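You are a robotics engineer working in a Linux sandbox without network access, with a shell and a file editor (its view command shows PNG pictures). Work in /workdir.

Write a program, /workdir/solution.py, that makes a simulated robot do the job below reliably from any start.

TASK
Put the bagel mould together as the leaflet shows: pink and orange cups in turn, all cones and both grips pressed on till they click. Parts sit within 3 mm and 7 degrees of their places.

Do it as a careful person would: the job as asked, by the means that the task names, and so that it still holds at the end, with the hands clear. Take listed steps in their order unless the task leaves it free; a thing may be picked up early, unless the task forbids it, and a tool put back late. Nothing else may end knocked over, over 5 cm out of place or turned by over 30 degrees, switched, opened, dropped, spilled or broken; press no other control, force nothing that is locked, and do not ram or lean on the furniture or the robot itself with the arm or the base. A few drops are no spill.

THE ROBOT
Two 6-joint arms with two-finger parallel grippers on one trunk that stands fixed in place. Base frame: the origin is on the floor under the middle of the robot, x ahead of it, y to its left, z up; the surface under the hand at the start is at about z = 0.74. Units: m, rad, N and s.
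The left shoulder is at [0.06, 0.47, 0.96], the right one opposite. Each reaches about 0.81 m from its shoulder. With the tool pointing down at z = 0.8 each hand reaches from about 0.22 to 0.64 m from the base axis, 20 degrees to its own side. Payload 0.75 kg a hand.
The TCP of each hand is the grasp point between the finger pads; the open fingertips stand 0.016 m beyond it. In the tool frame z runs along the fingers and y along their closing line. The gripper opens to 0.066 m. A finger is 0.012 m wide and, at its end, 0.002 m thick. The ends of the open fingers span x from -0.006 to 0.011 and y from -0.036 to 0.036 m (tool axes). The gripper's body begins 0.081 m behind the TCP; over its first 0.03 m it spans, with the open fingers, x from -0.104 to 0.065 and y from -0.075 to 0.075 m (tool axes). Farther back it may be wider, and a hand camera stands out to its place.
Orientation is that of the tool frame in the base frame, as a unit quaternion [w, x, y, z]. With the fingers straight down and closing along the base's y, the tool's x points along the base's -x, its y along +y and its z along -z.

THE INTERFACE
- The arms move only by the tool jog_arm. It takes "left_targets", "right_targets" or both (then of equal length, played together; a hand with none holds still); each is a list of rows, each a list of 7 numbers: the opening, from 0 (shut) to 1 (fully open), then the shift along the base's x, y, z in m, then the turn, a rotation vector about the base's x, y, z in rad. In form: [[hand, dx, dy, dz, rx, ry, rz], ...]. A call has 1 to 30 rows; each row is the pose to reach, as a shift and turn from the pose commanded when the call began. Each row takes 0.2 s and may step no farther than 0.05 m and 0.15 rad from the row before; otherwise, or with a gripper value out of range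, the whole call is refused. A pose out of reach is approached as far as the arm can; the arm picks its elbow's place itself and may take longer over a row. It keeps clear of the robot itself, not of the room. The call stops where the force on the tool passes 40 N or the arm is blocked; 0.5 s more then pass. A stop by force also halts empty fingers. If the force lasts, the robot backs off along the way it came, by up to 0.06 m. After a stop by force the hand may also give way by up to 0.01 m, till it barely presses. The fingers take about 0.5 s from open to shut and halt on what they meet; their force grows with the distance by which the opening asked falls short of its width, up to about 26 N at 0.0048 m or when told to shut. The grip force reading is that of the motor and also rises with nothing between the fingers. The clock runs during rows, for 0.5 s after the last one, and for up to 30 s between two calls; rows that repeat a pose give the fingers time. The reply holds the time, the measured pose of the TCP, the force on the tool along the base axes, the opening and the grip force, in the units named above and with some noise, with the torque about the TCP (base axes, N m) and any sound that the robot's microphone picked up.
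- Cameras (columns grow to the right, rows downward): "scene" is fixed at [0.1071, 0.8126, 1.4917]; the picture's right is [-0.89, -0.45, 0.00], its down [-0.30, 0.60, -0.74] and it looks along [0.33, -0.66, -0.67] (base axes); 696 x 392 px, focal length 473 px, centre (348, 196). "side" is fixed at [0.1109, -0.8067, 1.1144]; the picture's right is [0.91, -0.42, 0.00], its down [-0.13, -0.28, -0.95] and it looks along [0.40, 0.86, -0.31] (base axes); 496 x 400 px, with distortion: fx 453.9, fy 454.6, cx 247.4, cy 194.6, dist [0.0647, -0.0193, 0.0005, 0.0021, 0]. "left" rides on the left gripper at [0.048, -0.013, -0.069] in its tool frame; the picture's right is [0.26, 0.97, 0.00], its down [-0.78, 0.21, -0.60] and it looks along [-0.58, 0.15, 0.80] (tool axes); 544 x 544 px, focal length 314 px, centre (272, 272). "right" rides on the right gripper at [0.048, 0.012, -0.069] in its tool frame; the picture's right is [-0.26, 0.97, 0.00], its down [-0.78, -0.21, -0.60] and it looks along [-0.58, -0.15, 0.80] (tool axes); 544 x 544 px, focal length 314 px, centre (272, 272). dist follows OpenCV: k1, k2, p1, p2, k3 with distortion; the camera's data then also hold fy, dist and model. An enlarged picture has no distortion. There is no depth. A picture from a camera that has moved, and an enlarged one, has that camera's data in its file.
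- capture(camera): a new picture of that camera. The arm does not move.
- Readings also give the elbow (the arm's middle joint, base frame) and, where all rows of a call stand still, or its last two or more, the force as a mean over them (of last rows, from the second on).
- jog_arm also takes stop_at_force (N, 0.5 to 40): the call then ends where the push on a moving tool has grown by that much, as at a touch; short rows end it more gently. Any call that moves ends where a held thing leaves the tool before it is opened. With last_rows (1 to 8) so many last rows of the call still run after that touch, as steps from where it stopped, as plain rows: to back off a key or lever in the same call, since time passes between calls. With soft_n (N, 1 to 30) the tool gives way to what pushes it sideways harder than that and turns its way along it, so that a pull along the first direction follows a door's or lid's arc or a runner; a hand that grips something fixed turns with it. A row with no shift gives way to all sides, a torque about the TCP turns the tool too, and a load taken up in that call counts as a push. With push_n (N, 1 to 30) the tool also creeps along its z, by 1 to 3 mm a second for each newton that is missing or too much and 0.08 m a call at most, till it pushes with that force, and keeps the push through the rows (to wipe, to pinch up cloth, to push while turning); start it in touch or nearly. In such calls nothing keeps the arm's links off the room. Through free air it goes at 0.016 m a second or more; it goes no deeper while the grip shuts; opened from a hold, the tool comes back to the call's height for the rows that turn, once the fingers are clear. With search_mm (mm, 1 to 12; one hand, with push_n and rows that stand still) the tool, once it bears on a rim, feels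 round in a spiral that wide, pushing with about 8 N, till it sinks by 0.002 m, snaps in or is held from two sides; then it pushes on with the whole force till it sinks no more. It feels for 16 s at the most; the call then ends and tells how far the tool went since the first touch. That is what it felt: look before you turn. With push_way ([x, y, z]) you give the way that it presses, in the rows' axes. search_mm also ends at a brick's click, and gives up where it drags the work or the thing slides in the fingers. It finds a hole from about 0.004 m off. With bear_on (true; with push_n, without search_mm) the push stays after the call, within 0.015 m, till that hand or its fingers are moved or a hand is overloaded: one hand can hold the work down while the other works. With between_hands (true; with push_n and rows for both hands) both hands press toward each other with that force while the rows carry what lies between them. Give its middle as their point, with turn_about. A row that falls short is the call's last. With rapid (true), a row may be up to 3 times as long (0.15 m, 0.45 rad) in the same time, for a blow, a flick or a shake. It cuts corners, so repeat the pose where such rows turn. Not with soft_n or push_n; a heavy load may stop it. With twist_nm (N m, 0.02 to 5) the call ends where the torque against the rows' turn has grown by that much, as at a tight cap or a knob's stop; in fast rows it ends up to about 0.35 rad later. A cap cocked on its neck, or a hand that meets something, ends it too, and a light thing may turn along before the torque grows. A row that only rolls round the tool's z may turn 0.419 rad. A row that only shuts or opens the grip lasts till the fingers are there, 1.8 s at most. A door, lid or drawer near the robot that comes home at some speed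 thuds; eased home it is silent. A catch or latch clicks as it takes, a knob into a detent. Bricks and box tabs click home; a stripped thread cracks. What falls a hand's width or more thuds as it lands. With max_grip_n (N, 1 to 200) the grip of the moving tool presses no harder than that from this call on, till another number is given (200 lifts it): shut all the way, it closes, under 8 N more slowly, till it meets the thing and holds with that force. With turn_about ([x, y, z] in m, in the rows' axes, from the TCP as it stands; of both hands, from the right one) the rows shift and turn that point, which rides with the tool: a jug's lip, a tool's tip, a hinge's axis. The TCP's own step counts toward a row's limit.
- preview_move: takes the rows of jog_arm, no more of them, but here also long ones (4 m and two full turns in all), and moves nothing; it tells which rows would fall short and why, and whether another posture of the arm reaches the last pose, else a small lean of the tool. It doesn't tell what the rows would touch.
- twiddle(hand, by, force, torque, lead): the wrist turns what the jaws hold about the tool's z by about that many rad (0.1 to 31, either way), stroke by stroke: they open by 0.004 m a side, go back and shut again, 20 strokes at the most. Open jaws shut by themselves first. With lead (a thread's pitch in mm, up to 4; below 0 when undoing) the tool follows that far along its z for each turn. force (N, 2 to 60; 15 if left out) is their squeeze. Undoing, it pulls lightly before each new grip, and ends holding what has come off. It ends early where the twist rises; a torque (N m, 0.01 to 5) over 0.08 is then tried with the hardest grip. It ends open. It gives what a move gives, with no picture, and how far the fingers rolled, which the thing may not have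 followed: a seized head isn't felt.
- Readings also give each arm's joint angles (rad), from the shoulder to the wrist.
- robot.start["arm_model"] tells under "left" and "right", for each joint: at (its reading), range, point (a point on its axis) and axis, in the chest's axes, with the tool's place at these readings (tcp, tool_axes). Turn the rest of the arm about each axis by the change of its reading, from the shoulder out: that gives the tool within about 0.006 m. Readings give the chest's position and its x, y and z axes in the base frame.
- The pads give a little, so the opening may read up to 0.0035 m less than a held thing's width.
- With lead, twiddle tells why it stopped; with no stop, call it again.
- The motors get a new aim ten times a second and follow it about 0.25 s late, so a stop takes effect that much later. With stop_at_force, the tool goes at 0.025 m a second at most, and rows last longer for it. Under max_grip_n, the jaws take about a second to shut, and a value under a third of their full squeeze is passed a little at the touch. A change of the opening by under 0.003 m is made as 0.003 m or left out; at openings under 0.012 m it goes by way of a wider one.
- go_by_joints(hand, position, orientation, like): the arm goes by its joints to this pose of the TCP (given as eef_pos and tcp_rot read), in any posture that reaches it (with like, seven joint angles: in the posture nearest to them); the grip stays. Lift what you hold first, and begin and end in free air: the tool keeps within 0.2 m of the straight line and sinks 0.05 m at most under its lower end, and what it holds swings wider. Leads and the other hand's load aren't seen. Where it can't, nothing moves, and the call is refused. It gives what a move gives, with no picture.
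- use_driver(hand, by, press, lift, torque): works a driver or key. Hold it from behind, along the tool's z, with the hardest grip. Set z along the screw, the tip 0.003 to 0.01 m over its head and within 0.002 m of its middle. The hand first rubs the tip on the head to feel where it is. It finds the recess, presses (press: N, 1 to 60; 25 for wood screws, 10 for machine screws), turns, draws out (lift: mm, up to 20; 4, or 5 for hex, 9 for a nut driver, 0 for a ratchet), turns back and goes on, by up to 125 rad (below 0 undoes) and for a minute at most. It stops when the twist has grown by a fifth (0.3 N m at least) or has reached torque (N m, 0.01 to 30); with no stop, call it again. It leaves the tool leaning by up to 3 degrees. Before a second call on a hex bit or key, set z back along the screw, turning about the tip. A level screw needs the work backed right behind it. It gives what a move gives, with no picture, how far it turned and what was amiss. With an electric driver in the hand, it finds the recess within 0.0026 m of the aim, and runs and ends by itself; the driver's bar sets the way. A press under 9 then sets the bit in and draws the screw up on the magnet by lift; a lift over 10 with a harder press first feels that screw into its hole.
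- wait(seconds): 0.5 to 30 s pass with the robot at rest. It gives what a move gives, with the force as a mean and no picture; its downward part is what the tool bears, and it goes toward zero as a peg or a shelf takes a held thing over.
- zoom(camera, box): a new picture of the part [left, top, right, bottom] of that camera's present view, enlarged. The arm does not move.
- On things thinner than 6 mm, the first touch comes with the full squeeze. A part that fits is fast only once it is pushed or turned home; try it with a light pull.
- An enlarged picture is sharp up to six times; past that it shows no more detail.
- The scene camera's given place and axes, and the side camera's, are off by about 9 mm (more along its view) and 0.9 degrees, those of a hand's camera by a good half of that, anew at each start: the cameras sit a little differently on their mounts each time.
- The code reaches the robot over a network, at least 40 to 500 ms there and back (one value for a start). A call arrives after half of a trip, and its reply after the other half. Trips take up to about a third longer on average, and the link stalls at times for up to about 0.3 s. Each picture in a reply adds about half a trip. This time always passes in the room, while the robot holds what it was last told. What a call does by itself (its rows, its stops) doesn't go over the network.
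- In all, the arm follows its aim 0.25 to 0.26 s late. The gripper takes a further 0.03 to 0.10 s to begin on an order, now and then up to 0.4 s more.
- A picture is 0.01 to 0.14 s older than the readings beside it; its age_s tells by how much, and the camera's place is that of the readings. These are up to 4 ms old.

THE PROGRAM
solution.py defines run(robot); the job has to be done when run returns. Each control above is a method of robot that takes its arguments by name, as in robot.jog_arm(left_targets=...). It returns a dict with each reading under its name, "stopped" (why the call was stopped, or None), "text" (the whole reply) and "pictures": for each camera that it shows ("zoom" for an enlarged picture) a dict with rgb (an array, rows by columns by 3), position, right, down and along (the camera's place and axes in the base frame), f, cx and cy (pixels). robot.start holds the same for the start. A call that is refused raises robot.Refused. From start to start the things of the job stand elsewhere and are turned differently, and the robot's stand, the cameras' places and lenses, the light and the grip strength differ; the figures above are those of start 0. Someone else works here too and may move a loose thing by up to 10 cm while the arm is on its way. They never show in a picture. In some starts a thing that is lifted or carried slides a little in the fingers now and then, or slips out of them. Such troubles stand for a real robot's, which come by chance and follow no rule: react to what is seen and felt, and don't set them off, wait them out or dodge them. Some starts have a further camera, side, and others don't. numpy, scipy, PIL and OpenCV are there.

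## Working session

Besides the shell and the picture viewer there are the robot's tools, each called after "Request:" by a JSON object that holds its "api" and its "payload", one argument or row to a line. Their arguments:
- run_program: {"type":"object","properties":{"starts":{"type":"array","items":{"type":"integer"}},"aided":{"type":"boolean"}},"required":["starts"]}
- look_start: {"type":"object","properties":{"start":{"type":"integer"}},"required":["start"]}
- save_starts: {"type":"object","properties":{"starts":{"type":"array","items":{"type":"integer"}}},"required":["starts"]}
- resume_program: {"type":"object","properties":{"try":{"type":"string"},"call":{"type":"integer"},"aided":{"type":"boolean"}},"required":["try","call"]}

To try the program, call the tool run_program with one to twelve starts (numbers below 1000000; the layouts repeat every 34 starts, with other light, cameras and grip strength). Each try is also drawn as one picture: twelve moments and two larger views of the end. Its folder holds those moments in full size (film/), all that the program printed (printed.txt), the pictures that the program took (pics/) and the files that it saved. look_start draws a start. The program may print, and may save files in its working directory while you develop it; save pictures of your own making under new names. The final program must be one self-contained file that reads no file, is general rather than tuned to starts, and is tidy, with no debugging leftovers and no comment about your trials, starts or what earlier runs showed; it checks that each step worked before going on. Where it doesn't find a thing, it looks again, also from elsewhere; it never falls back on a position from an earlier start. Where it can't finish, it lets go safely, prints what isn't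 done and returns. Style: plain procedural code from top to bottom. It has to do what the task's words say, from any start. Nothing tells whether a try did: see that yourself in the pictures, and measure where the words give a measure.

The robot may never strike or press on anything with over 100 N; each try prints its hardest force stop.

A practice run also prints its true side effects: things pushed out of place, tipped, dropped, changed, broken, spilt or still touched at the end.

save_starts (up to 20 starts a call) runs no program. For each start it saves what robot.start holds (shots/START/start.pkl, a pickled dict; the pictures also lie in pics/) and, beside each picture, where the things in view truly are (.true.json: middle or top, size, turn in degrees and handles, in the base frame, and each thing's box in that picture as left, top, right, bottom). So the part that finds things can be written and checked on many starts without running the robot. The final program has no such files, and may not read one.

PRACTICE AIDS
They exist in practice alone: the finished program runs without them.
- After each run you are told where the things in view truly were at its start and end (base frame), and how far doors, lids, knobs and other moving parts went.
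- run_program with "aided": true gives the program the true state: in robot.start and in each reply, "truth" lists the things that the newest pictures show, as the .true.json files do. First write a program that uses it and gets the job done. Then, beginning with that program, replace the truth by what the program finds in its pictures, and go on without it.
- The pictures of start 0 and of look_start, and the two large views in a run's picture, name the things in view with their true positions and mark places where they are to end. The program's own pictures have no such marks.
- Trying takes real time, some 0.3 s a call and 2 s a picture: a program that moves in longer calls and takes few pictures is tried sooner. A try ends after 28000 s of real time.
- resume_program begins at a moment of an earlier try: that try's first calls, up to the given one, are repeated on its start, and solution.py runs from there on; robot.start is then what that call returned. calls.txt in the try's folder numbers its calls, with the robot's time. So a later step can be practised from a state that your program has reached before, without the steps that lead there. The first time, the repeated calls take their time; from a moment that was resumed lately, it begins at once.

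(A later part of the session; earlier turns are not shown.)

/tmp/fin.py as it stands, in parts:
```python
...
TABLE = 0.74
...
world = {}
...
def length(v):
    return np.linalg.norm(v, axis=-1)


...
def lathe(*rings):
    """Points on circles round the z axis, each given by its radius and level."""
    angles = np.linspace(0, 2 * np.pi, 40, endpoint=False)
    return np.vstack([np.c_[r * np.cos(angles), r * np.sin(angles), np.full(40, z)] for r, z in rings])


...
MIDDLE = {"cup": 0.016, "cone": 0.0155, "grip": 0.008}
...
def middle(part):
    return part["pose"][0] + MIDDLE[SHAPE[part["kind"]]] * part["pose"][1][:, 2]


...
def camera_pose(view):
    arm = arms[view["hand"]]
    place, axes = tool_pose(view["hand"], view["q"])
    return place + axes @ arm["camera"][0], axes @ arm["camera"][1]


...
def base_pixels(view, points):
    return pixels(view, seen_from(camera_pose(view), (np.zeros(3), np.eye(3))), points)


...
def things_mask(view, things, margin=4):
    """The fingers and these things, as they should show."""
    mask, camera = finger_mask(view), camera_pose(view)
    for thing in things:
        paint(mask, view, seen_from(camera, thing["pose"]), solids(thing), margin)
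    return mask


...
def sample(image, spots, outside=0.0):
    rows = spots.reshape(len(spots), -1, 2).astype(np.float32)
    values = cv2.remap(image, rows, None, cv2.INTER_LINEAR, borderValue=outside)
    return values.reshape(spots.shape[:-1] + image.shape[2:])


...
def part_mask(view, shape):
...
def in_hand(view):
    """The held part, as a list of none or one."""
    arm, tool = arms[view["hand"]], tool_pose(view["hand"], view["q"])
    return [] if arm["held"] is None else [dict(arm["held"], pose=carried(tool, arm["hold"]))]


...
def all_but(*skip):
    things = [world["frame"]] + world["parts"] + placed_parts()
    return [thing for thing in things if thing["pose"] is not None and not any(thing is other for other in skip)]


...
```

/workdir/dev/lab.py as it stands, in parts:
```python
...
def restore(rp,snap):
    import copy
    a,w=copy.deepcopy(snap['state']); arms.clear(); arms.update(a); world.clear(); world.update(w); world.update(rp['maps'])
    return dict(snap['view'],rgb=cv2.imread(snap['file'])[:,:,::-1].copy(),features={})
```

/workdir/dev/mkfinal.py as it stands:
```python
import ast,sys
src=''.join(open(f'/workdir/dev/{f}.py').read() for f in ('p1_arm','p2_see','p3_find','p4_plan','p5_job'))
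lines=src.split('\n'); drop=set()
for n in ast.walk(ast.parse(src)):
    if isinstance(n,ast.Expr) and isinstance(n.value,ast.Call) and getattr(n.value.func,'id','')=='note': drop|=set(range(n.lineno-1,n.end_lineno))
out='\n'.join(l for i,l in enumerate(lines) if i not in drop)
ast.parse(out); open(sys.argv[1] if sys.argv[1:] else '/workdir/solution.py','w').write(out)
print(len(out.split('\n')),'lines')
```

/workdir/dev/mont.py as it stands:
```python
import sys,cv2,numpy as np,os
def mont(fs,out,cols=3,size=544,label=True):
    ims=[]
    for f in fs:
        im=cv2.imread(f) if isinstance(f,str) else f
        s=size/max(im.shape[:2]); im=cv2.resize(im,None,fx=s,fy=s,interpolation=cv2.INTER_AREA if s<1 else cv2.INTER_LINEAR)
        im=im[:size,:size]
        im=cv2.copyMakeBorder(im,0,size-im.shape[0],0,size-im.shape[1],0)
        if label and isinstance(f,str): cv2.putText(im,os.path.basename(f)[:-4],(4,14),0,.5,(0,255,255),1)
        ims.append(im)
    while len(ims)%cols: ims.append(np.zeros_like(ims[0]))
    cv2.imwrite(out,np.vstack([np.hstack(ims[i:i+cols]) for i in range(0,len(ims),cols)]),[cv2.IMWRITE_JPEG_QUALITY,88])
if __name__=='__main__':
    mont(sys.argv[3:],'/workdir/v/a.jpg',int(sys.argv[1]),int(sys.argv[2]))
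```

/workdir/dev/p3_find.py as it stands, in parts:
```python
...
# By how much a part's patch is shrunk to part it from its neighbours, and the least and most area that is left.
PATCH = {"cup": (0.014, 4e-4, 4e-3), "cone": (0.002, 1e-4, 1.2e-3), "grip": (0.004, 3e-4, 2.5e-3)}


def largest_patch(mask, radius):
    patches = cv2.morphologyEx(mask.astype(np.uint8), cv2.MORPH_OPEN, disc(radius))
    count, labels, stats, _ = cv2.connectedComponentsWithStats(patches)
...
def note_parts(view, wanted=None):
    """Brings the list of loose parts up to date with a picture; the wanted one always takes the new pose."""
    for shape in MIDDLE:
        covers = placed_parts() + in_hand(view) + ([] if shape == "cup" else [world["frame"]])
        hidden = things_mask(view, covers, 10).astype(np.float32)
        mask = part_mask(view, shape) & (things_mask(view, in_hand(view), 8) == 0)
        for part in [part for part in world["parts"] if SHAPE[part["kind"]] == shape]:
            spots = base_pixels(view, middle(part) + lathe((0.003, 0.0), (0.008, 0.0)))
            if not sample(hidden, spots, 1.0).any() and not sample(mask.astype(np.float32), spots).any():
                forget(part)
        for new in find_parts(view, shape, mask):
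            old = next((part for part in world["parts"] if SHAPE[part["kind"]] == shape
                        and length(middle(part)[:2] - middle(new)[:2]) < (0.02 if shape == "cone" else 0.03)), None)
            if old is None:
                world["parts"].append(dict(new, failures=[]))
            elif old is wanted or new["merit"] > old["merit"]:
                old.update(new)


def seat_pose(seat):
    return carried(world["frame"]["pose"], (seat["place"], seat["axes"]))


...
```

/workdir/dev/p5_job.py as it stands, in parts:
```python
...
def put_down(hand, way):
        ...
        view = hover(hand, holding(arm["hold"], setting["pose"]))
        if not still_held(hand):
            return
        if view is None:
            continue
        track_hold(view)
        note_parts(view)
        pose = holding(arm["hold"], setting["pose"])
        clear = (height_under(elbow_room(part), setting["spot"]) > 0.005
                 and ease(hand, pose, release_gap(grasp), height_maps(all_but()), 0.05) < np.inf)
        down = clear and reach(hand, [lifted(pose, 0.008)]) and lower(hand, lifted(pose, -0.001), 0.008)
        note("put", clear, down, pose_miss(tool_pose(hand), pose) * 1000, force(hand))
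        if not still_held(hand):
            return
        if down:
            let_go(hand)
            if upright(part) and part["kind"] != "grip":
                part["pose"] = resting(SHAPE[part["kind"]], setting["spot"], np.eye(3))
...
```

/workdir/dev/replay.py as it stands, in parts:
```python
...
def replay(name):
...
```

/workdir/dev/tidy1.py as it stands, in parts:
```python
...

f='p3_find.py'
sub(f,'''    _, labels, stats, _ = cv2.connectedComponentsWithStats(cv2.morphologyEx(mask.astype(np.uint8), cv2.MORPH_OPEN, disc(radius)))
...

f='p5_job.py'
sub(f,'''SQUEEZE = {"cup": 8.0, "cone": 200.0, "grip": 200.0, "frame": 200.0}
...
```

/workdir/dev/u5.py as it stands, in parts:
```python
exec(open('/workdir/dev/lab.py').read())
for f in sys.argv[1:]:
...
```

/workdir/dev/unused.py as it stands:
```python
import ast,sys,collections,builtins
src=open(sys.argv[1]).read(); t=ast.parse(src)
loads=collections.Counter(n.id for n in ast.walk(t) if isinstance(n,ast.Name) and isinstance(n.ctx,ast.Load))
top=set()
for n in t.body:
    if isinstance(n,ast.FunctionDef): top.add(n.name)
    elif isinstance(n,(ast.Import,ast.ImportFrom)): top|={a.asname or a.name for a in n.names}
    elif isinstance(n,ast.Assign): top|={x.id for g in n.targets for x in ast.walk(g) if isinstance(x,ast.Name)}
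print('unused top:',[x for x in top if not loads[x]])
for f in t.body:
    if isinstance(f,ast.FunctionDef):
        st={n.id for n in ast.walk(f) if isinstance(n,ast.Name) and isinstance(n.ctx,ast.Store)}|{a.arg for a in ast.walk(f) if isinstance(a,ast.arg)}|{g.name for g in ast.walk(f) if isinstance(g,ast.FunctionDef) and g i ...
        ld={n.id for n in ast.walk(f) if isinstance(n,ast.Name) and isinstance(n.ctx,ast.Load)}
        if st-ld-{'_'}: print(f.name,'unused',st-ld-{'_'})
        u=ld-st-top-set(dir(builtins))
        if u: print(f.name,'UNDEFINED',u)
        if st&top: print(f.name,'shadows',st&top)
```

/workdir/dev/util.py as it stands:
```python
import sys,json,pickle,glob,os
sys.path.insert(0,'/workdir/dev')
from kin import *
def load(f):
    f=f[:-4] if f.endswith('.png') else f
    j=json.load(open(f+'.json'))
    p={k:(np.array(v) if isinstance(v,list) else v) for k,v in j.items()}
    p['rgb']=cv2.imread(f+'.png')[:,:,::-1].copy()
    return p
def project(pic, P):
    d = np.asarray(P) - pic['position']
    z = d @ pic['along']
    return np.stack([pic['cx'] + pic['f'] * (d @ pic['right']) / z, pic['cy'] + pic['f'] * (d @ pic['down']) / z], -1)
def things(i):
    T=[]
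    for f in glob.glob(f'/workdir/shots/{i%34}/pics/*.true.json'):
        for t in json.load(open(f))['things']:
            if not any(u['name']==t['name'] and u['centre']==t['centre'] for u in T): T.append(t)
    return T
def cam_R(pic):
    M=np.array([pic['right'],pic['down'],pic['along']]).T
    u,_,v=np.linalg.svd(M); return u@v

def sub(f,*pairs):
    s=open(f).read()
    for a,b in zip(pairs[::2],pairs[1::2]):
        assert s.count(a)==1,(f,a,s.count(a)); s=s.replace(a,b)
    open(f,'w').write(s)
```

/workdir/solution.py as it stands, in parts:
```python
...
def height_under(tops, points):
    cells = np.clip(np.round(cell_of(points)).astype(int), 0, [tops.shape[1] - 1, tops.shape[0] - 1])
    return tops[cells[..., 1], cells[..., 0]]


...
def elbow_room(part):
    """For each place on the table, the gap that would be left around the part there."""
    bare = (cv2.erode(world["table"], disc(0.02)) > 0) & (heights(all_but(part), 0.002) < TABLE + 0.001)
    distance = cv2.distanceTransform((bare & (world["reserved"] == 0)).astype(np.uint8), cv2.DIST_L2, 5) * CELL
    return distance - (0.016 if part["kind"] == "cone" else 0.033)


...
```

```bash
cd /workdir/runs; for s in 147 125 126 132; do echo "== $s"; grep -vE ' (settle|frame|slot|askew|AIM|down|calibration|no jam) ' 026_start$s/notes.txt | cut -c1-150 | grep -E 'PLAN|FORCED|LOST|CHANGED|NOT SEEN|FAILED|put|press|SEARCH|ANYHOW|NO WAY| in | on |gap'; done
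```

```text
== 147
44/120s PLAN grip right [352.8 -306.9] (0.02, 0.0, 0.0) 1.19 mount [571.8 -248.4]
53/141s gap 18.10
56/150s FORCED DROP [540.0 -520.0 0.0]
68/170s put True True [-2.4 0.4 -1.4 2.3 9.7 3.4] [-4.9 0.3 19.7]
71/176s PLAN grip right [542.5 -520.4] (0.02, 0.25, 0.0) 1.09 mount [571.8 -248.4]
80/189s gap 18.10
88/202s in [-0.0 1.6 -6.2 0.0 -0.4 1.9] [0.5 0.0 1.3] False
89/203s in [-0.3 1.4 -5.7 1.0 -0.3 -2.0] [-2.8 -0.1 3.1] False
90/204s on [-2.5 -0.2 -4.9 -1.2 9.1 -0.8] [-5.5 -2.1 9.0] False
91/206s press [-7.3 -3.8 14.0] False
92/207s press [-2.5 -0.6 19.7] True
97/214s PLAN grip right [623.5 -443.5] (0.02, 0.0, 0.0) 1.87 stand [400.0 -60.0]
105/231s gap 18.10
112/243s put True False [-14.4 -3.3 -16.0 -27.4 38.2 8.8] [11.6 -1.5 29.4]
118/252s put True False [-1.8 -8.1 -15.3 -30.1 13.9 -0.5] [3.4 0.3 26.5]
124/263s put True True [-0.4 -2.0 -1.5 -6.8 2.4 2.9] [0.9 1.7 7.1]
127/268s PLAN grip left [380.5 2.1] (0.02, 0.45, 0.0) 2.15 mount [537.9 44.2]
136/287s gap 18.10
139/298s FORCED DROP [380.0 60.0 0.0]
144/305s LOST 0.00 [379.6 60.2 868.3]
144/305s SEARCH [379.6 60.2 740.0]
146/309s PLAN grip left [434.4 49.0] (0.02, 0.0, 0.0) 3.91 lay [560.0 240.0]
154/325s gap 18.50
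160/334s put True True [-1.3 -0.1 -1.7 2.2 5.9 -3.1] [0.3 -0.4 0.8]
163/338s PLAN grip left [561.4 240.0] (0.06, 0.62, 0.0) 5.11 stand [360.0 100.0]
171/353s gap 57.00
178/367s put True True [-0.2 -0.4 0.8 -1.6 0.3 -0.5] [-1.5 4.9 4.1]
181/372s PLAN grip left [360.2 100.4] (0.06, 0.62, 0.0) 3.08 stand [380.0 60.0]
189/386s gap 57.00
195/397s put True True [0.0 1.7 0.8 1.8 3.1 2.6] [-2.3 4.9 3.3]
198/402s PLAN grip left [380.0 58.3] (0.02, 0.62, 0.0) 1.87 mount [537.8 46.7]
204/415s gap 18.10
216/439s in [1.4 -0.7 -4.6 -1.6 -0.2 -0.8] [-1.5 0.9 2.3] False
217/441s on [0.6 0.0 -1.5 -4.6 -0.4 1.3] [-6.6 5.0 5.7] False
218/442s press [-5.1 5.3 9.7] False
219/444s press [-4.5 5.2 14.3] False
220/445s press [-3.5 4.3 20.5] True
== 125
43/109s PLAN grip right [320.6 -233.5] (0.02, 0.45, 0.0) 1.31 mount [552.8 -106.7]
49/126s gap 18.20
51/133s FORCED DROP [520.0 -260.0 0.0]
61/146s put True True [-3.3 0.7 -0.7 0.4 14.7 2.1] [1.5 1.2 0.7]
64/149s PLAN grip right [523.5 -260.7] (0.02, 0.25, 0.0) 1.24 mount [552.8 -106.7]
70/156s gap 18.20
78/171s in [-0.0 -0.8 -8.5 0.1 5.2 -2.7] [-5.3 -4.3 3.9] False
79/172s in [-0.5 -0.8 -8.6 -0.2 7.9 -1.7] [-3.5 -2.8 4.2] False
88/182s in [0.3 0.7 -7.8 4.8 5.1 -3.2] [-0.2 2.1 0.9] False
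89/183s in [0.3 1.9 -5.1 5.2 2.8 -1.7] [2.9 2.7 2.1] False
90/184s on [0.6 1.6 -0.6 5.6 -0.8 -1.5] [-6.1 -5.0 5.8] False
91/185s press [1.5 0.9 9.7] False
92/186s press [0.8 -1.2 14.4] False
93/188s press [-7.1 -5.8 17.9] True
98/193s PLAN grip left [367.9 77.9] (0.02, 0.25, 0.0) 1.16 mount [560.4 188.9]
107/210s gap 18.20
110/220s FORCED DROP [520.0 280.0 0.0]
115/226s LOST 0.00 [519.9 279.4 869.2]
115/226s SEARCH [519.9 279.4 740.0]
118/235s PLAN grip left [503.2 243.0] (0.06, 0.62, 0.0) 2.45 stand [480.0 240.0]
126/251s gap 57.00
133/264s put True True [-0.7 0.3 -0.2 0.7 4.8 3.2] [-5.1 0.7 1.3]
136/267s PLAN grip left [480.7 239.7] (0.02, 0.25, 0.0) 1.14 mount [557.9 189.5]
138/272s CHANGED
138/272s PLAN grip left [482.5 240.8] (0.06, 0.62, 0.0) 5.04 stand [520.0 460.0]
144/284s gap 57.00
151/296s put True True [0.4 1.2 0.1 3.7 1.9 -2.7] [-7.0 -1.6 3.7]
154/299s PLAN grip left [519.6 458.8] (0.06, 0.72, 0.0) 2.57 stand [600.0 480.0]
160/311s gap 57.00
166/320s put True True [-0.6 0.0 0.7 3.7 4.3 3.0] [-5.6 -1.0 3.4]
169/324s PLAN grip left [600.6 479.9] (0.02, 0.25, 0.0) 1.08 mount [557.9 189.5]
177/336s gap 18.20
184/344s in [1.0 -0.1 -4.7 -8.6 1.8 0.7] [-2.7 1.1 1.5] False
185/346s on [-1.7 0.8 -1.9 8.3 3.0 -4.3] [-2.3 1.1 3.7] False
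186/347s press [-5.4 2.9 8.7] False
187/348s press [-1.7 2.0 13.3] False
188/349s press [-4.2 2.2 16.5] True
== 126
43/108s PLAN grip right [422.7 -522.3] (0.02, 0.0, 0.0) 1.16 mount [517.0 -172.2]
51/128s gap 18.40
54/139s FORCED DROP [560.0 -380.0 0.0]
64/152s put True True [1.3 0.5 2.3 2.7 -5.5 -3.9] [-4.2 -0.5 0.5]
67/156s PLAN grip right [558.7 -380.6] (0.02, 0.25, 0.0) 1.04 mount [517.0 -172.2]
73/163s gap 18.20
80/172s in [0.5 -0.1 -6.9 -0.0 -2.4 -2.3] [-0.3 0.2 2.4] False
81/173s in [1.4 0.6 -3.6 3.5 -7.3 -2.3] [-1.7 -0.2 2.7] False
82/174s on [1.1 0.2 -1.2 1.8 -6.1 -3.3] [-2.8 -1.7 5.8] False
83/175s press [-2.5 -1.6 10.0] False
84/176s press [-2.7 -1.1 14.2] False
85/177s press [-1.7 0.0 23.6] True
90/182s PLAN grip right [526.1 -259.6] (0.02, 0.0, 0.0) 1.25 stand [340.0 -20.0]
96/191s gap 18.20
102/199s put True True [0.1 0.8 -0.1 -7.3 5.1 -0.1] [-1.3 -1.9 5.6]
105/202s PLAN grip left [340.0 -20.7] (0.02, 0.0, 0.0) 1.19 mount [500.1 121.5]
114/220s gap 18.20
117/229s FORCED DROP [580.0 360.0 0.0]
122/235s LOST 0.00 [579.3 358.5 873.8]
122/235s SEARCH [579.3 358.5 740.0]
125/244s PLAN grip left [581.7 339.3] (0.06, -0.72, 0.0) 5.95 stand [540.0 340.0]
134/259s gap 57.00
141/271s put True True [-0.1 0.5 0.5 -1.2 -1.0 0.7] [-5.2 -0.3 2.3]
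144/275s PLAN grip left [540.0 339.6] (0.06, 0.62, 0.0) 9.17 stand [560.0 340.0]
151/292s gap 57.00
157/301s put True True [0.6 0.4 1.2 5.6 0.4 0.8] [-4.8 0.1 1.6]
160/305s PLAN grip left [559.4 339.5] (0.02, 0.0, 0.0) 1.24 mount [500.1 121.5]
168/317s gap 18.20
184/335s in [0.4 -1.1 -8.2 5.7 7.7 0.3] [0.5 -1.7 1.5] False
185/336s in [1.7 -1.6 -3.7 3.5 1.9 -0.4] [-1.8 1.9 5.6] False
186/338s on [1.4 -1.4 -2.6 -1.0 -3.5 -0.7] [-6.7 5.4 6.8] False
187/339s press [-6.5 4.6 10.6] False
188/340s press [-6.2 4.6 14.3] True
== 132
44/114s PLAN grip right [407.9 -294.4] (0.02, 0.62, 0.0) 1.55 mount [596.7 -56.5]
53/135s gap 18.50
55/141s FORCED DROP [520.0 -280.0 0.0]
65/154s put True True [0.5 -0.2 -0.0 4.2 -1.2 -2.0] [-3.7 -0.8 1.6]
68/158s PLAN grip right [519.5 -279.9] (0.02, 0.62, 0.0) 2.16 mount [596.7 -56.5]
75/166s gap 18.30
83/177s in [0.5 1.0 -8.1 -4.3 5.4 15.0] [-3.9 -2.2 3.8] False
84/178s in [0.2 0.9 -8.3 -4.0 9.2 12.6] [-2.2 -0.9 6.9] False
92/187s in [-0.3 -0.2 -8.8 -4.2 4.7 4.5] [-7.5 -5.5 4.0] False
93/188s in [-0.3 -0.8 -8.5 -7.7 3.3 4.7] [-4.9 -2.4 5.0] False
103/199s in [1.2 0.4 -9.7 -0.7 4.1 -4.8] [1.2 0.6 1.4] False
104/200s in [1.5 0.6 -7.9 -1.1 2.2 -2.7] [-0.7 1.2 4.5] False
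116/214s in [-0.2 -0.4 -8.0 -3.1 7.8 6.4] [-6.2 -4.1 4.1] False
117/215s in [-0.7 -0.7 -8.8 -3.6 10.6 4.8] [-3.0 -2.5 4.8] False
124/223s in [1.2 0.1 -8.5 5.2 -1.9 -6.2] [-6.3 -2.6 3.0] False
125/224s in [1.2 -0.4 -7.9 1.4 0.0 -7.1] [-0.5 0.9 3.1] False
135/235s in [-1.3 -0.4 -9.3 0.9 -13.4 -2.2] [-2.3 -2.2 2.5] False
136/236s in [-2.3 -0.5 -8.5 -0.0 -8.6 0.0] [-1.5 -1.7 4.4] False
149/251s in [1.7 -1.2 -7.5 0.6 2.8 -3.2] [-0.1 -1.1 1.7] False
150/252s in [2.3 -0.7 -5.5 3.2 1.8 -5.2] [-0.9 0.1 1.8] False
151/254s on [1.3 -1.0 -0.9 -2.2 -5.1 0.5] [-8.7 -4.8 5.4] False
152/255s press [-8.6 -3.7 9.5] False
153/256s press [-0.6 1.5 14.6] False
154/258s press [3.0 2.3 17.2] True
159/263s PLAN grip right [736.2 -318.4] (0.02, 0.62, 0.44) 5.63 stand [440.0 -160.0]
169/281s gap 18.50
176/293s put True True [-1.3 -0.6 -0.0 -3.7 4.1 -3.2] [0.8 0.5 2.1]
179/297s PLAN grip right [441.3 -159.4] (0.02, -0.3, 0.0) 1.35 mount [327.1 65.4]
189/310s gap 18.30
191/317s FORCED DROP [520.0 -280.0 0.0]
196/323s LOST 0.00 [519.7 -280.5 868.7]
196/323s SEARCH [519.7 -280.5 740.0]
199/332s PLAN grip right [534.7 -231.0] (0.016, 0.0, 0.0) 4.82 lay [340.0 -120.0]
205/343s gap 14.40
211/352s put True True [0.3 1.2 1.7 -5.7 5.0 -1.5] [1.1 1.0 1.3]
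214/356s PLAN grip right [339.7 -121.1] (0.06, 0.62, 0.0) 2.65 stand [440.0 -160.0]
221/369s gap 57.10
228/381s put True True [0.3 0.7 1.1 0.1 -4.3 -2.1] [-4.9 -0.5 1.8]
231/384s PLAN grip right [439.7 -160.7] (0.02, -0.3, 0.0) 1.39 mount [327.1 65.4]
233/389s CHANGED
233/389s PLAN grip right [440.1 -164.0] (0.06, 0.72, 0.0) 4.80 stand [480.0 -300.0]
244/412s gap 56.90
250/422s put True True [-0.8 -1.0 1.0 -1.0 6.8 -3.0] [-3.2 -2.3 2.2]
253/426s PLAN grip right [520.9 -278.9] (0.06, 0.72, 0.0) 2.47 stand [480.0 -220.0]
259/438s gap 56.90
265/448s put True True [1.9 2.2 0.7 5.6 -0.4 2.8] [-3.1 -5.6 5.2]
268/452s PLAN grip right [478.0 -222.3] (0.02, -0.3, 0.0) 1.40 mount [327.1 65.4]
275/463s gap 18.30
283/477s in [-0.5 -1.3 -10.1 -1.7 -1.3 -1.2] [-0.8 -0.2 3.4] False
284/478s in [0.8 0.0 -3.1 5.1 -8.0 -1.4] [0.3 2.4 0.9] False
285/479s on [0.4 -0.1 -1.2 2.3 -4.5 -2.1] [-1.1 -1.0 12.0] False
286/480s press [0.1 2.1 12.1] True
```

```bash
cd /workdir/dev; cat w3.py; ls /workdir/runs/026_start147/pics | head -70 | tr '\n' ' '; sed -n '/^97\//,/^127\//p' /workdir/runs/026_start147/notes.txt | grep -v settle | cut -c1-170; python3 w3.py 026_start147 22 34 1 360
```

```text
# montage of a run's pictures by index range: name first last step
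import sys,glob,os,cv2,numpy as np
d='/workdir/runs/'+sys.argv[1]; a,b,st=map(int,sys.argv[2:5]); size=int(sys.argv[5]) if sys.argv[5:] else 260
fs=[f for f in sorted(glob.glob(d+'/pics/*.png'),key=lambda f:int(os.path.basename(f).split('_')[0])) if not os.path.basename(f).startswith('000')]
caps=[l.split() for l in open(d+'/calls.txt') if 'capture' in l]; ims=[]
for i in range(a,min(b,len(fs)),st):
    im=cv2.resize(cv2.imread(fs[i]),(size,size),interpolation=cv2.INTER_AREA); cv2.putText(im,'%d c%s %ss %s'%(i,caps[i][0],caps[i][1].split('.')[0],fs[i].split('_')[-1][0]),(3,14),0,.45,(0,255,255),1); ims.append(im)
n=1600//size
while len(ims)%n: ims.append(ims[0]*0)
cv2.imwrite('/workdir/v/a.jpg',np.vstack([np.hstack(ims[i:i+n]) for i in range(0,len(ims),n)])); print(len(fs))
000_left.json 000_left.png 000_right.json 000_right.png 000_scene.json 000_scene.png 000_side.json 000_side.png 004_right.json 004_right.png 008_right.json 008_right.png 010_right.json 010_right.png 015_right.json 015_right.png 020_left.json 020_left.png 024_left.json 024_left.png 027_left.json 027_left.png 032_left.json 032_left.png 035_left.json 035_left.png 039_left.json 039_left.png 043_left.json 043_left.png 045_left.json 045_left.png 051_right.json 051_right.png 053_right.json 053_right.png 057_right.json 057_right.png 060_right.json 060_right.png 063_right.json 063_right.png 082_right.json 082_right.png 086_right.json 086_right.png 095_right.json 095_right.png 106_right.json 106_right.png 109_right.json 109_right.png 122_right.json 122_right.png 126_right.json 126_right.png 134_right.json 134_right.png 136_right.json 136_right.png 143_right.json 143_right.png 149_right.json 149_right.png 160_left.json 160_left.png 177_left.json 177_left.png 180_left.json 180_left.png 97/214s frame [1.6 -0.0 -0.3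 -1.7 -1.7 6.7] 0.82 68.74
97/214s sits grip [-0.1 0.4 0.1 -4.0 9.9 -4.2] 0.99 1.00
97/214s PLAN grip right [623.5 -443.5] (0.02, 0.0, 0.0) 1.87 stand [400.0 -60.0]
100/223s slot 1.00 0.93
100/223s seen [2.7 -1.8 0.1] 0.89
103/229s down [-0.8 -0.7 -1.2 1.0 3.3 -0.9] [2.6 1.1 1.3]
105/231s gap 18.10
107/233s hold [1.7 0.1 -2.7 -4.3 10.1 3.8] 0.87 0.64
109/238s hold [-0.0 0.1 -0.3 -2.8 5.7 9.1] 0.95 0.64
112/243s put True False [-14.4 -3.3 -16.0 -27.4 38.2 8.8] [11.6 -1.5 29.4]
115/247s hold [-0.0 -0.0 -0.3 -2.1 4.4 1.9] 0.97 0.63
118/252s put True False [-1.8 -8.1 -15.3 -30.1 13.9 -0.5] [3.4 0.3 26.5]
121/257s slid? [-0.5 -0.2 -2.0 -2.8 220.0 6.3] 0.94 1.93
121/257s hold [-0.5 -0.2 -2.0 -2.8 220.0 6.3] 0.94 0.63
124/263s put True True [-0.4 -2.0 -1.5 -6.8 2.4 2.9] [0.9 1.7 7.1]
127/268s PLAN grip left [380.5 2.1] (0.02, 0.45, 0.0) 2.15 mount [537.9 44.2]
44
```

View /workdir/v/a.jpg

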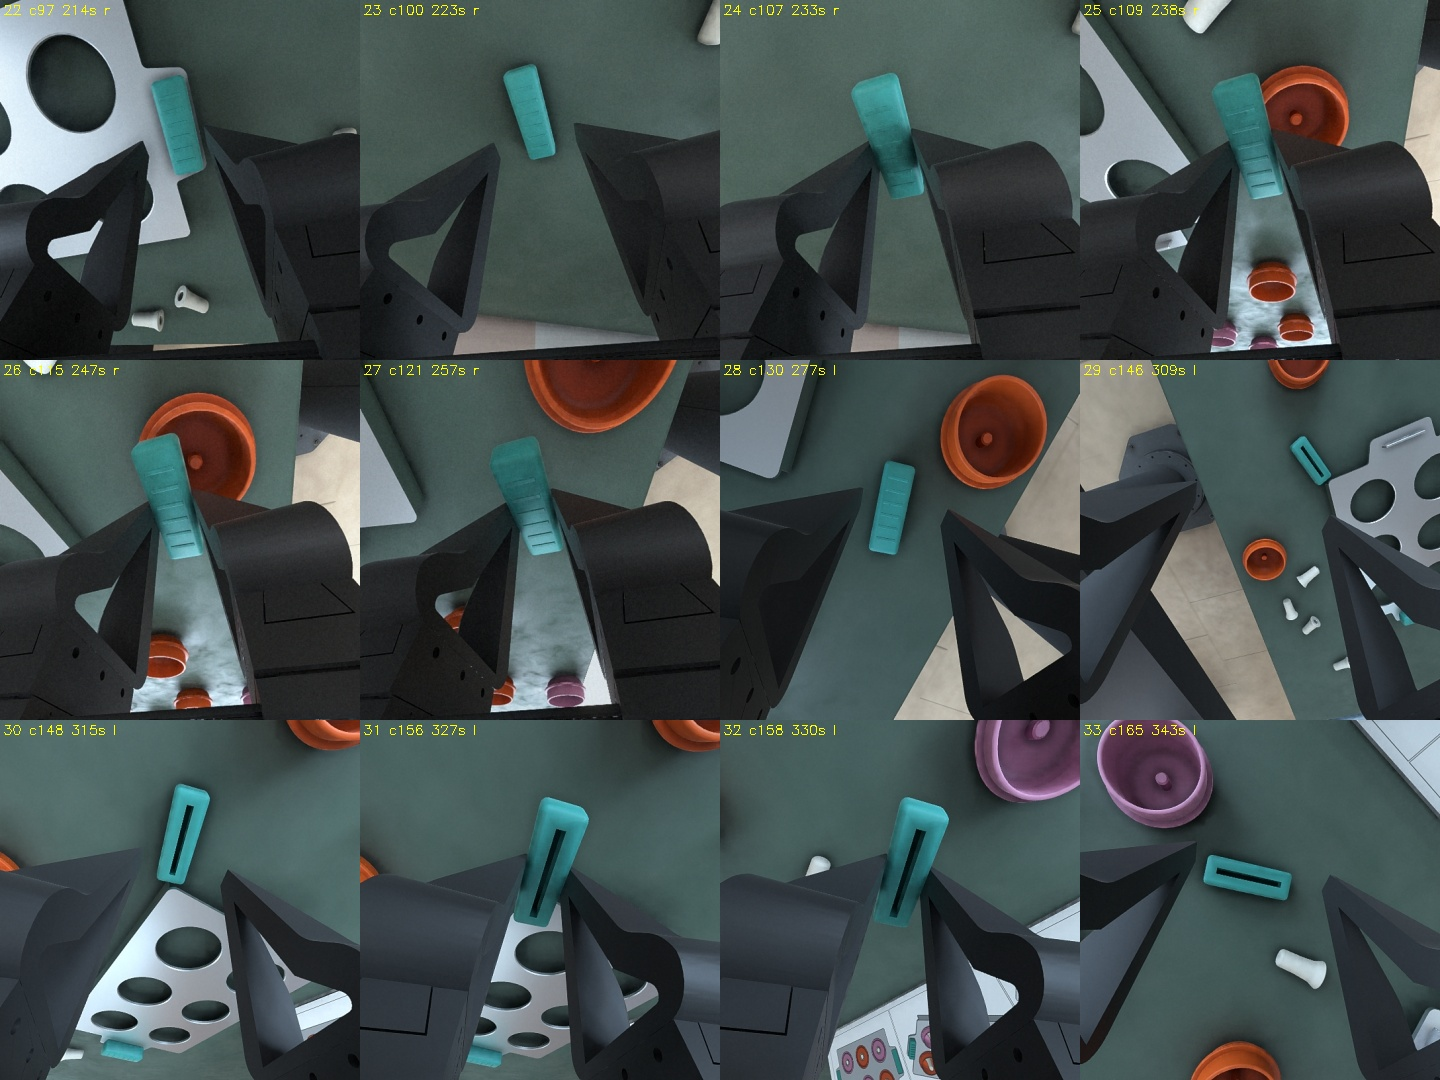

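```bash
cd /workdir/dev; cat > u6.py <<'EOF'
exec(open('/workdir/dev/lab.py').read())
rp=replay('026_start147')
for i,s in enumerate(rp['snaps']):
    w=s['state'][1]
    print(i,s['call'],s['by'],s['view']['hand'][0],[(p['kind'][0],)+tuple((middle(p)[:2]*1000).round().astype(int).tolist())+(round(float(p['merit']),2),) for p in w['parts'] if p['kind'] in('orange','pink')]) if 15<i<30 else None
EOF
python3 u6.py; head -12 /workdir/runs/026_start147/notes.txt | cut -c1-150;  python3 w3.py 026_start147 0 22 1 260
```

```text
A grip slipped out of the fingers and has to be found again.
The mould is complete.
16 46 ['hover', 'take'] r [('o', 375, -49, 0.84), ('o', 437, 155, 0.7), ('o', 435, 327, 0.63), ('p', 576, 323, 0.57), ('p', 517, 426, 0.42), ('p', 323, 331, 0.55)]
17 62 ['put_down', 'carry_out'] r [('o', 375, -49, 0.84), ('o', 437, 155, 0.7), ('o', 435, 327, 0.63), ('p', 576, 323, 0.57), ('p', 517, 426, 0.42), ('p', 323, 331, 0.55)]
18 65 ['hover', 'put_down'] r [('o', 375, -49, 0.84), ('o', 437, 155, 0.7), ('o', 435, 327, 0.63), ('p', 576, 323, 0.57), ('p', 517, 426, 0.42), ('p', 323, 331, 0.55)]
19 73 ['hover', 'take'] r [('o', 437, 155, 0.7), ('o', 435, 327, 0.63), ('p', 576, 323, 0.57), ('p', 517, 426, 0.42), ('p', 323, 331, 0.55)]
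20 83 ['hover', 'mount'] r [('o', 437, 155, 0.7), ('o', 435, 327, 0.63), ('p', 576, 323, 0.57), ('p', 517, 426, 0.42), ('p', 323, 331, 0.55)]
21 85 ['thread', 'mount'] r [('o', 437, 155, 0.7), ('o', 435, 327, 0.63), ('p', 576, 323, 0.57), ('p', 517, 426, 0.42), ('p', 323, 331, 0.55)]
22 97 ['leave_mounted', 'mount'] r [('o', 437, 155, 0.7), ('o', 435, 327, 0.63), ('p', 576, 323, 0.57), ('p', 517, 426, 0.42), ('p', 323, 331, 0.55)]
23 100 ['hover', 'take'] r [('o', 437, 155, 0.7), ('o', 435, 327, 0.63), ('p', 576, 323, 0.57), ('p', 517, 426, 0.42), ('p', 323, 331, 0.55)]
24 107 ['put_down', 'carry_out'] r [('o', 437, 155, 0.7), ('o', 435, 327, 0.63), ('p', 576, 323, 0.57), ('p', 517, 426, 0.42), ('p', 323, 331, 0.55)]
25 109 ['hover', 'put_down'] r [('o', 437, 155, 0.7), ('o', 435, 327, 0.63), ('p', 576, 323, 0.57), ('p', 517, 426, 0.42), ('p', 323, 331, 0.55)]
26 115 ['hover', 'put_down'] r [('o', 438, 156, 0.76), ('o', 435, 327, 0.63), ('p', 576, 323, 0.57), ('p', 517, 426, 0.42), ('p', 323, 331, 0.55)]
27 121 ['hover', 'put_down'] r [('o', 438, 156, 0.76), ('o', 435, 327, 0.63), ('p', 576, 323, 0.57), ('p', 517, 426, 0.42), ('p', 323, 331, 0.55)]
28 130 ['hover', 'take'] l [('o', 438, 156, 0.76), ('o', 435, 327, 0.63), ('p', 576, 323, 0.57), ('p', 517, 426, 0.42), ('p', 323, 331, 0.55)]
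29 146 ['looks_at', 'search'] l [('o', 438, 156, 0.76), ('o', 435, 327, 0.63), ('p', 576, 323, 0.57), ('p', 517, 426, 0.42), ('p', 323, 331, 0.55), ('o', 344, -65, 0.88)]
44/120s calibration [2.8 2.4 1.0 0.6 0.7 0.7 0.4 1.8 5.2 0.8 0.6] 8 [554.8 -101.8 756.0]
44/120s slot 1.01 0.93
44/120s slot 1.00 0.90
44/120s slot 0.98 0.78
44/120s slot 1.00 0.90
44/120s slot 1.06 0.72
44/120s slot 1.21 0.68
44/120s slot 1.03 0.41
44/120s slot 1.28 0.89
44/120s PLAN grip right [352.8 -306.9] (0.02, 0.0, 0.0) 1.19 mount [571.8 -248.4]
46/130s slot 1.02 0.92
46/130s seen [0.2 -6.5 -1.7] 0.88
44
```

View /workdir/v/a.jpg

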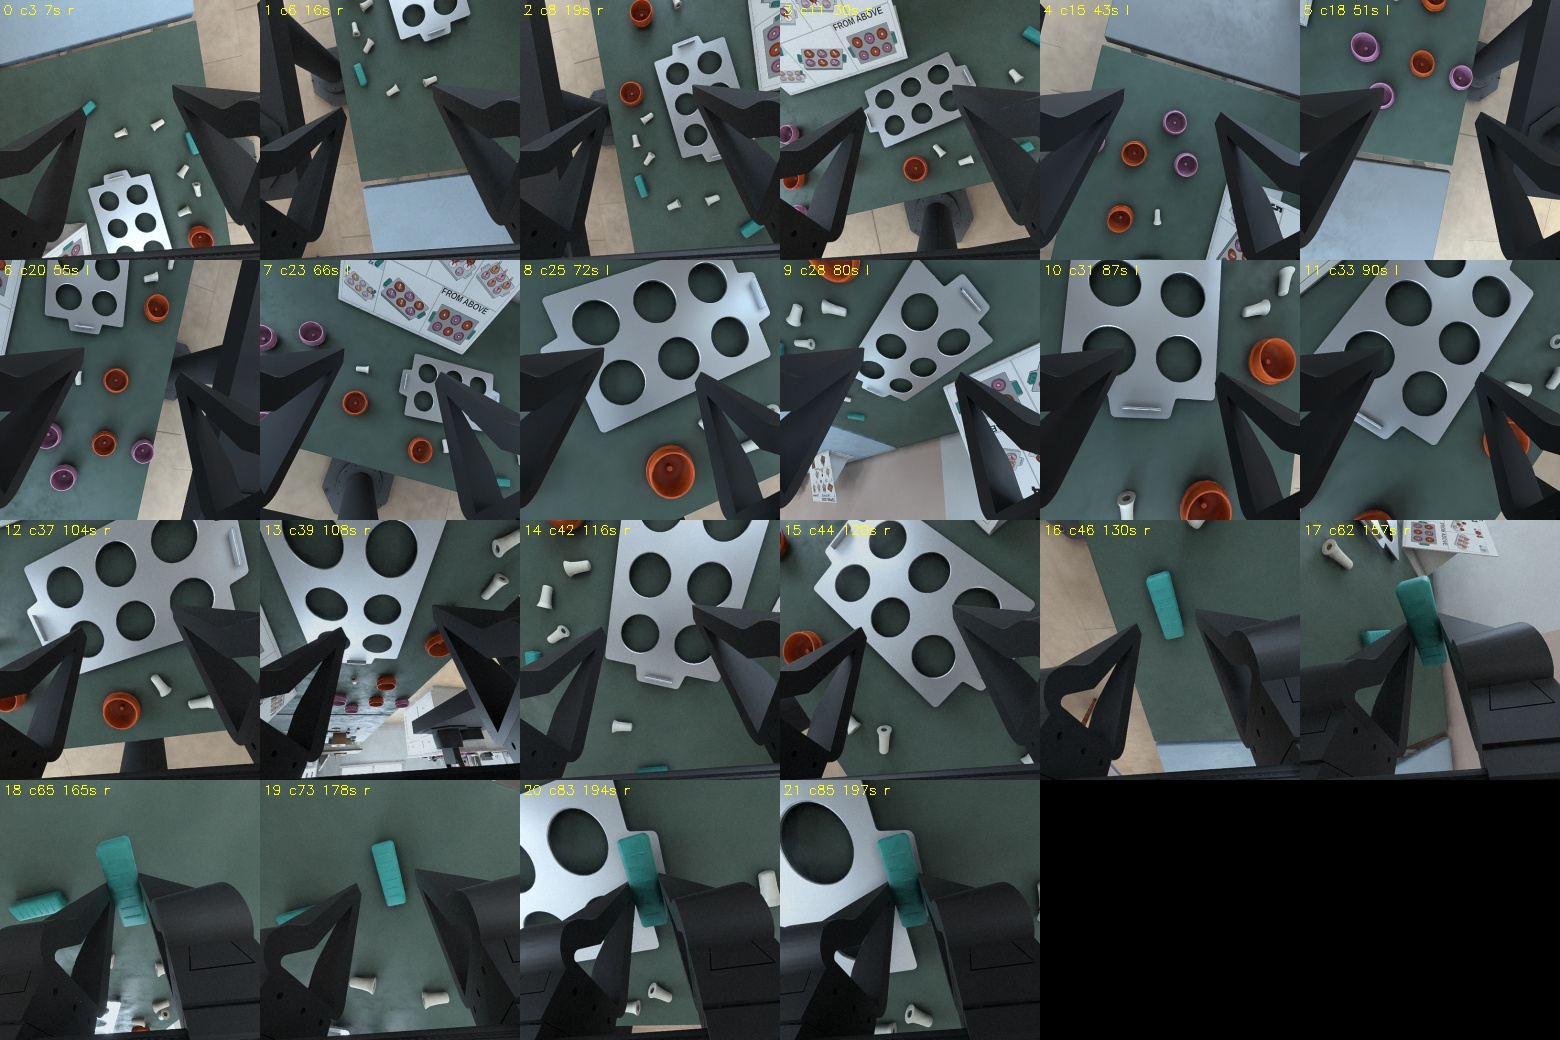

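```bash
cd /workdir/dev; cat > u7.py <<'EOF'
exec(open('/workdir/dev/lab.py').read())
rp=replay('026_start147'); v=restore(rp,rp['snaps'][18]); p=[p for p in world['parts'] if p['kind']=='orange'][0]
s=middle(p)-camera_pose(v)[0]; print(base_pixels(v,middle(p)),length(s),s[2]/length(s))
im=cv2.resize(v['rgb'][400:,150:400,::-1],None,fx=4,fy=4); c=(base_pixels(v,middle(p))-[150,400])*4; cv2.circle(im,tuple(c.astype(int)),8,(0,255,255),2); cv2.imwrite('/workdir/v/a.jpg',im)
def looks_bare(view, spot):
    shows = np.any([part_mask(view, shape) for shape in MIDDLE], axis=0) & (things_mask(view, all_but() + in_hand(view), 10) == 0)
    return sample(shows.astype(np.float32), base_pixels(view, lathe((0.012, TABLE), (0.024, TABLE), (0.036, TABLE)) + spot * [1, 1, 0])).mean()
for f in ['/tmp/rp_026_start147.pkl']+sorted(glob.glob('/tmp/rp_021*.pkl')):
    rp=pickle.load(open(f,'rb')); out=[]; gone=[]
    for a,b in zip(rp['snaps'],rp['snaps'][1:]):
        if a['by'][1] in('put_down',) and a['by'][0]=='hover':
            v=restore(rp,a)
            if in_hand(v): out.append('%s%.2f'%(in_hand(v)[0]['kind'][0],looks_bare(v,middle(in_hand(v)[0]))))
        if a['by'][1] in('put_down','take','search') and a['state'][1]['seats']:
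            for p in a['state'][1]['parts']:
                if not any(length(middle(p)-middle(o))<.03 for o in b['state'][1]['parts']):
                    v=restore(rp,a); s=middle(p)-camera_pose(v)[0]
                    if length(s)>.2: gone.append('%s m%.2f d%.2f st%.2f %s'%(p['kind'],p['merit'],length(s),-s[2]/length(s),base_pixels(v,middle(p)).round()))
    print(f[-12:-4],' '.join(out),gone,flush=True)
EOF
python3 u7.py
```

```text
[294.69999541 531.20979117] 0.5618167250835263 -0.22719094566816253
start147 g0.00 g0.20 g0.20 g0.04 g0.00 g0.00 g0.00 ['orange m0.84 d0.56 st0.23 [295. 531.]']
start124 o0.00 c0.00 c0.00 c0.00 c0.00 c0.00 c0.00 c0.00 c0.00 c0.00 g0.00 []
start125 o0.00 c0.00 c0.00 c0.00 c0.00 c0.00 c0.00 c0.00 c0.00 c0.00 ['cone m0.17 d0.20 st0.64 [113.  32.]']
start126 c0.00 c0.00 c0.00 c0.00 c0.00 c0.00 c0.00 c0.00 g0.00 []
start127 p0.00 p0.00 c0.00 c0.00 c0.00 c0.00 c0.00 c0.00 c0.00 []
start128 c0.00 o0.00 c0.00 c0.00 c0.00 c0.00 c0.00 c0.00 c0.00 c0.00 []
start129 p0.00 o0.00 o0.00 o0.00 c0.00 c0.00 c0.00 c0.00 c0.00 c0.00 c0.00 g0.00 ['cone m-0.02 d0.79 st0.14 [142. 329.]']
start130 c0.00 c0.00 c0.00 c0.00 c0.00 c0.00 c0.00 c0.00 c0.00 g0.00 []
start131 o0.00 p0.00 p0.00 c0.00 c0.00 c0.00 c0.00 c0.00 c0.00 c0.00 c0.00 g0.00 []
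start132 g0.00 c0.00 c0.00 c0.00 c0.00 c0.00 c0.00 c0.00 c0.00 []
start133 c0.00 o0.00 o0.00 o0.09 c0.00 c0.00 c0.00 c0.00 c0.00 c0.00 c0.00 c0.00 c0.00 c0.00 c0.00 c0.00 c0.00 c0.00 c0.00 c0.00 c0.00 g0.00 []
start134 c0.00 c0.00 c0.00 c0.00 c0.00 c0.00 c0.00 g0.00 ['cone m-0.06 d0.91 st0.10 [ 72. 312.]']
start135 c0.00 c0.00 c0.00 c0.00 c0.00 c0.00 c0.00 c0.00 c0.00 g0.00 []
```

View /workdir/v/a.jpg

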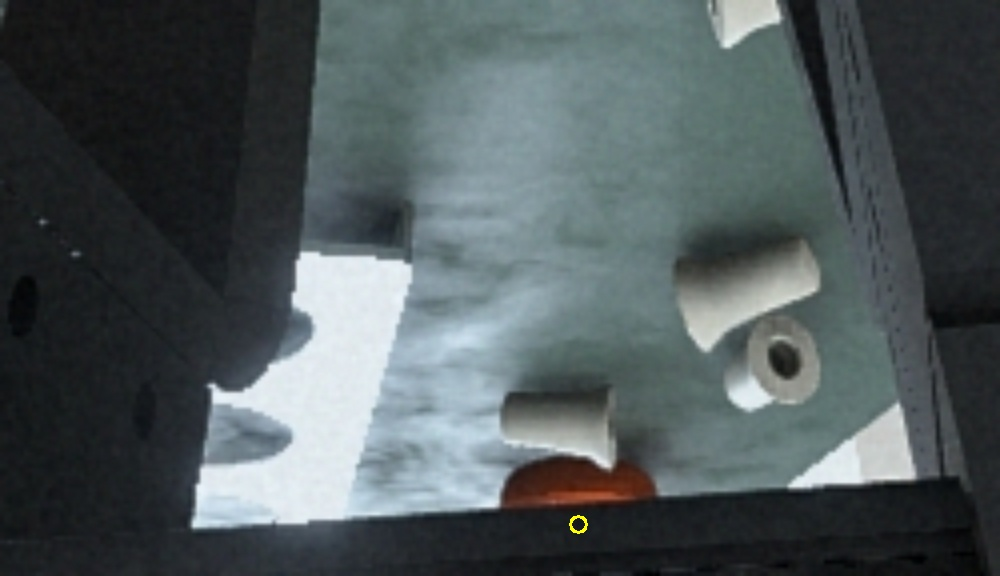

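```bash
cd /workdir/dev; python3 - <<'EOF'
from util import sub
sub('p3_find.py','''        hidden = things_mask(view, covers, 10).astype(np.float32)
        mask =''','''        hidden = things_mask(view, covers, 10).astype(np.float32)
        hidden[-SLIDE_ROWS:] = 1.0
        mask =''',
'''PATCH = {"cup": (0.014, 4e-4, 4e-3), "cone": (0.002, 1e-4, 1.2e-3), "grip": (0.004, 3e-4, 2.5e-3)}
''','''PATCH = {"cup": (0.014, 4e-4, 4e-3), "cone": (0.002, 1e-4, 1.2e-3), "grip": (0.004, 3e-4, 2.5e-3)}

# The gripper's slide may hide this many rows at the foot of a picture.
SLIDE_ROWS = 50
''',
'''def seat_pose(seat):''','''def looks_bare(view, spot):
    """Whether nothing shows on this place of the table but what is known to be near it."""
    parts = np.any([part_mask(view, shape) for shape in MIDDLE], axis=0)
    unknown = parts & (things_mask(view, all_but() + in_hand(view), 10) == 0)
    rings = lathe((0.012, TABLE), (0.024, TABLE), (0.036, TABLE)) + spot
    return sample(unknown.astype(np.float32), base_pixels(view, rings)).mean() < 0.06


def seat_pose(seat):''')
sub('p5_job.py','''        clear = (height_under(elbow_room(part), setting["spot"]) > 0.005
''','''        clear = (height_under(elbow_room(part), setting["spot"]) > 0.005 and looks_bare(view, setting["spot"])
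''')
EOF
python3 mkfinal.py; python3 unused.py ../solution.py; awk 'length($0)>120' ../solution.py; grep -n 'note(' ../solution.py | grep -v 'def \|note_'; python3 -m pyflakes ../solution.py 2>&1 | head; time python3 sim.py 5
```

```text
1967 lines
unused top: ['run']
python3.13: No module named pyflakes
The mould is complete.
5 calls 970 sim 1513 in 14 fast 8 of 14
real	1m3.495s
user	1m11.389s
sys	0m0.:00s
```

```bash
cd /workdir/dev; cp ../solution.py bak/final_d.py; mkdir -p bak/r027; cp p?_*.py bak/r027/; ls /workdir/runs | sed 's/.*start//' | sort -n | uniq | tail -5; md5sum ../solution.py
```

```text
147
148
149
150
151
7cd36cfd805bd842d1ee1923570a4b07  ../solution.py
```

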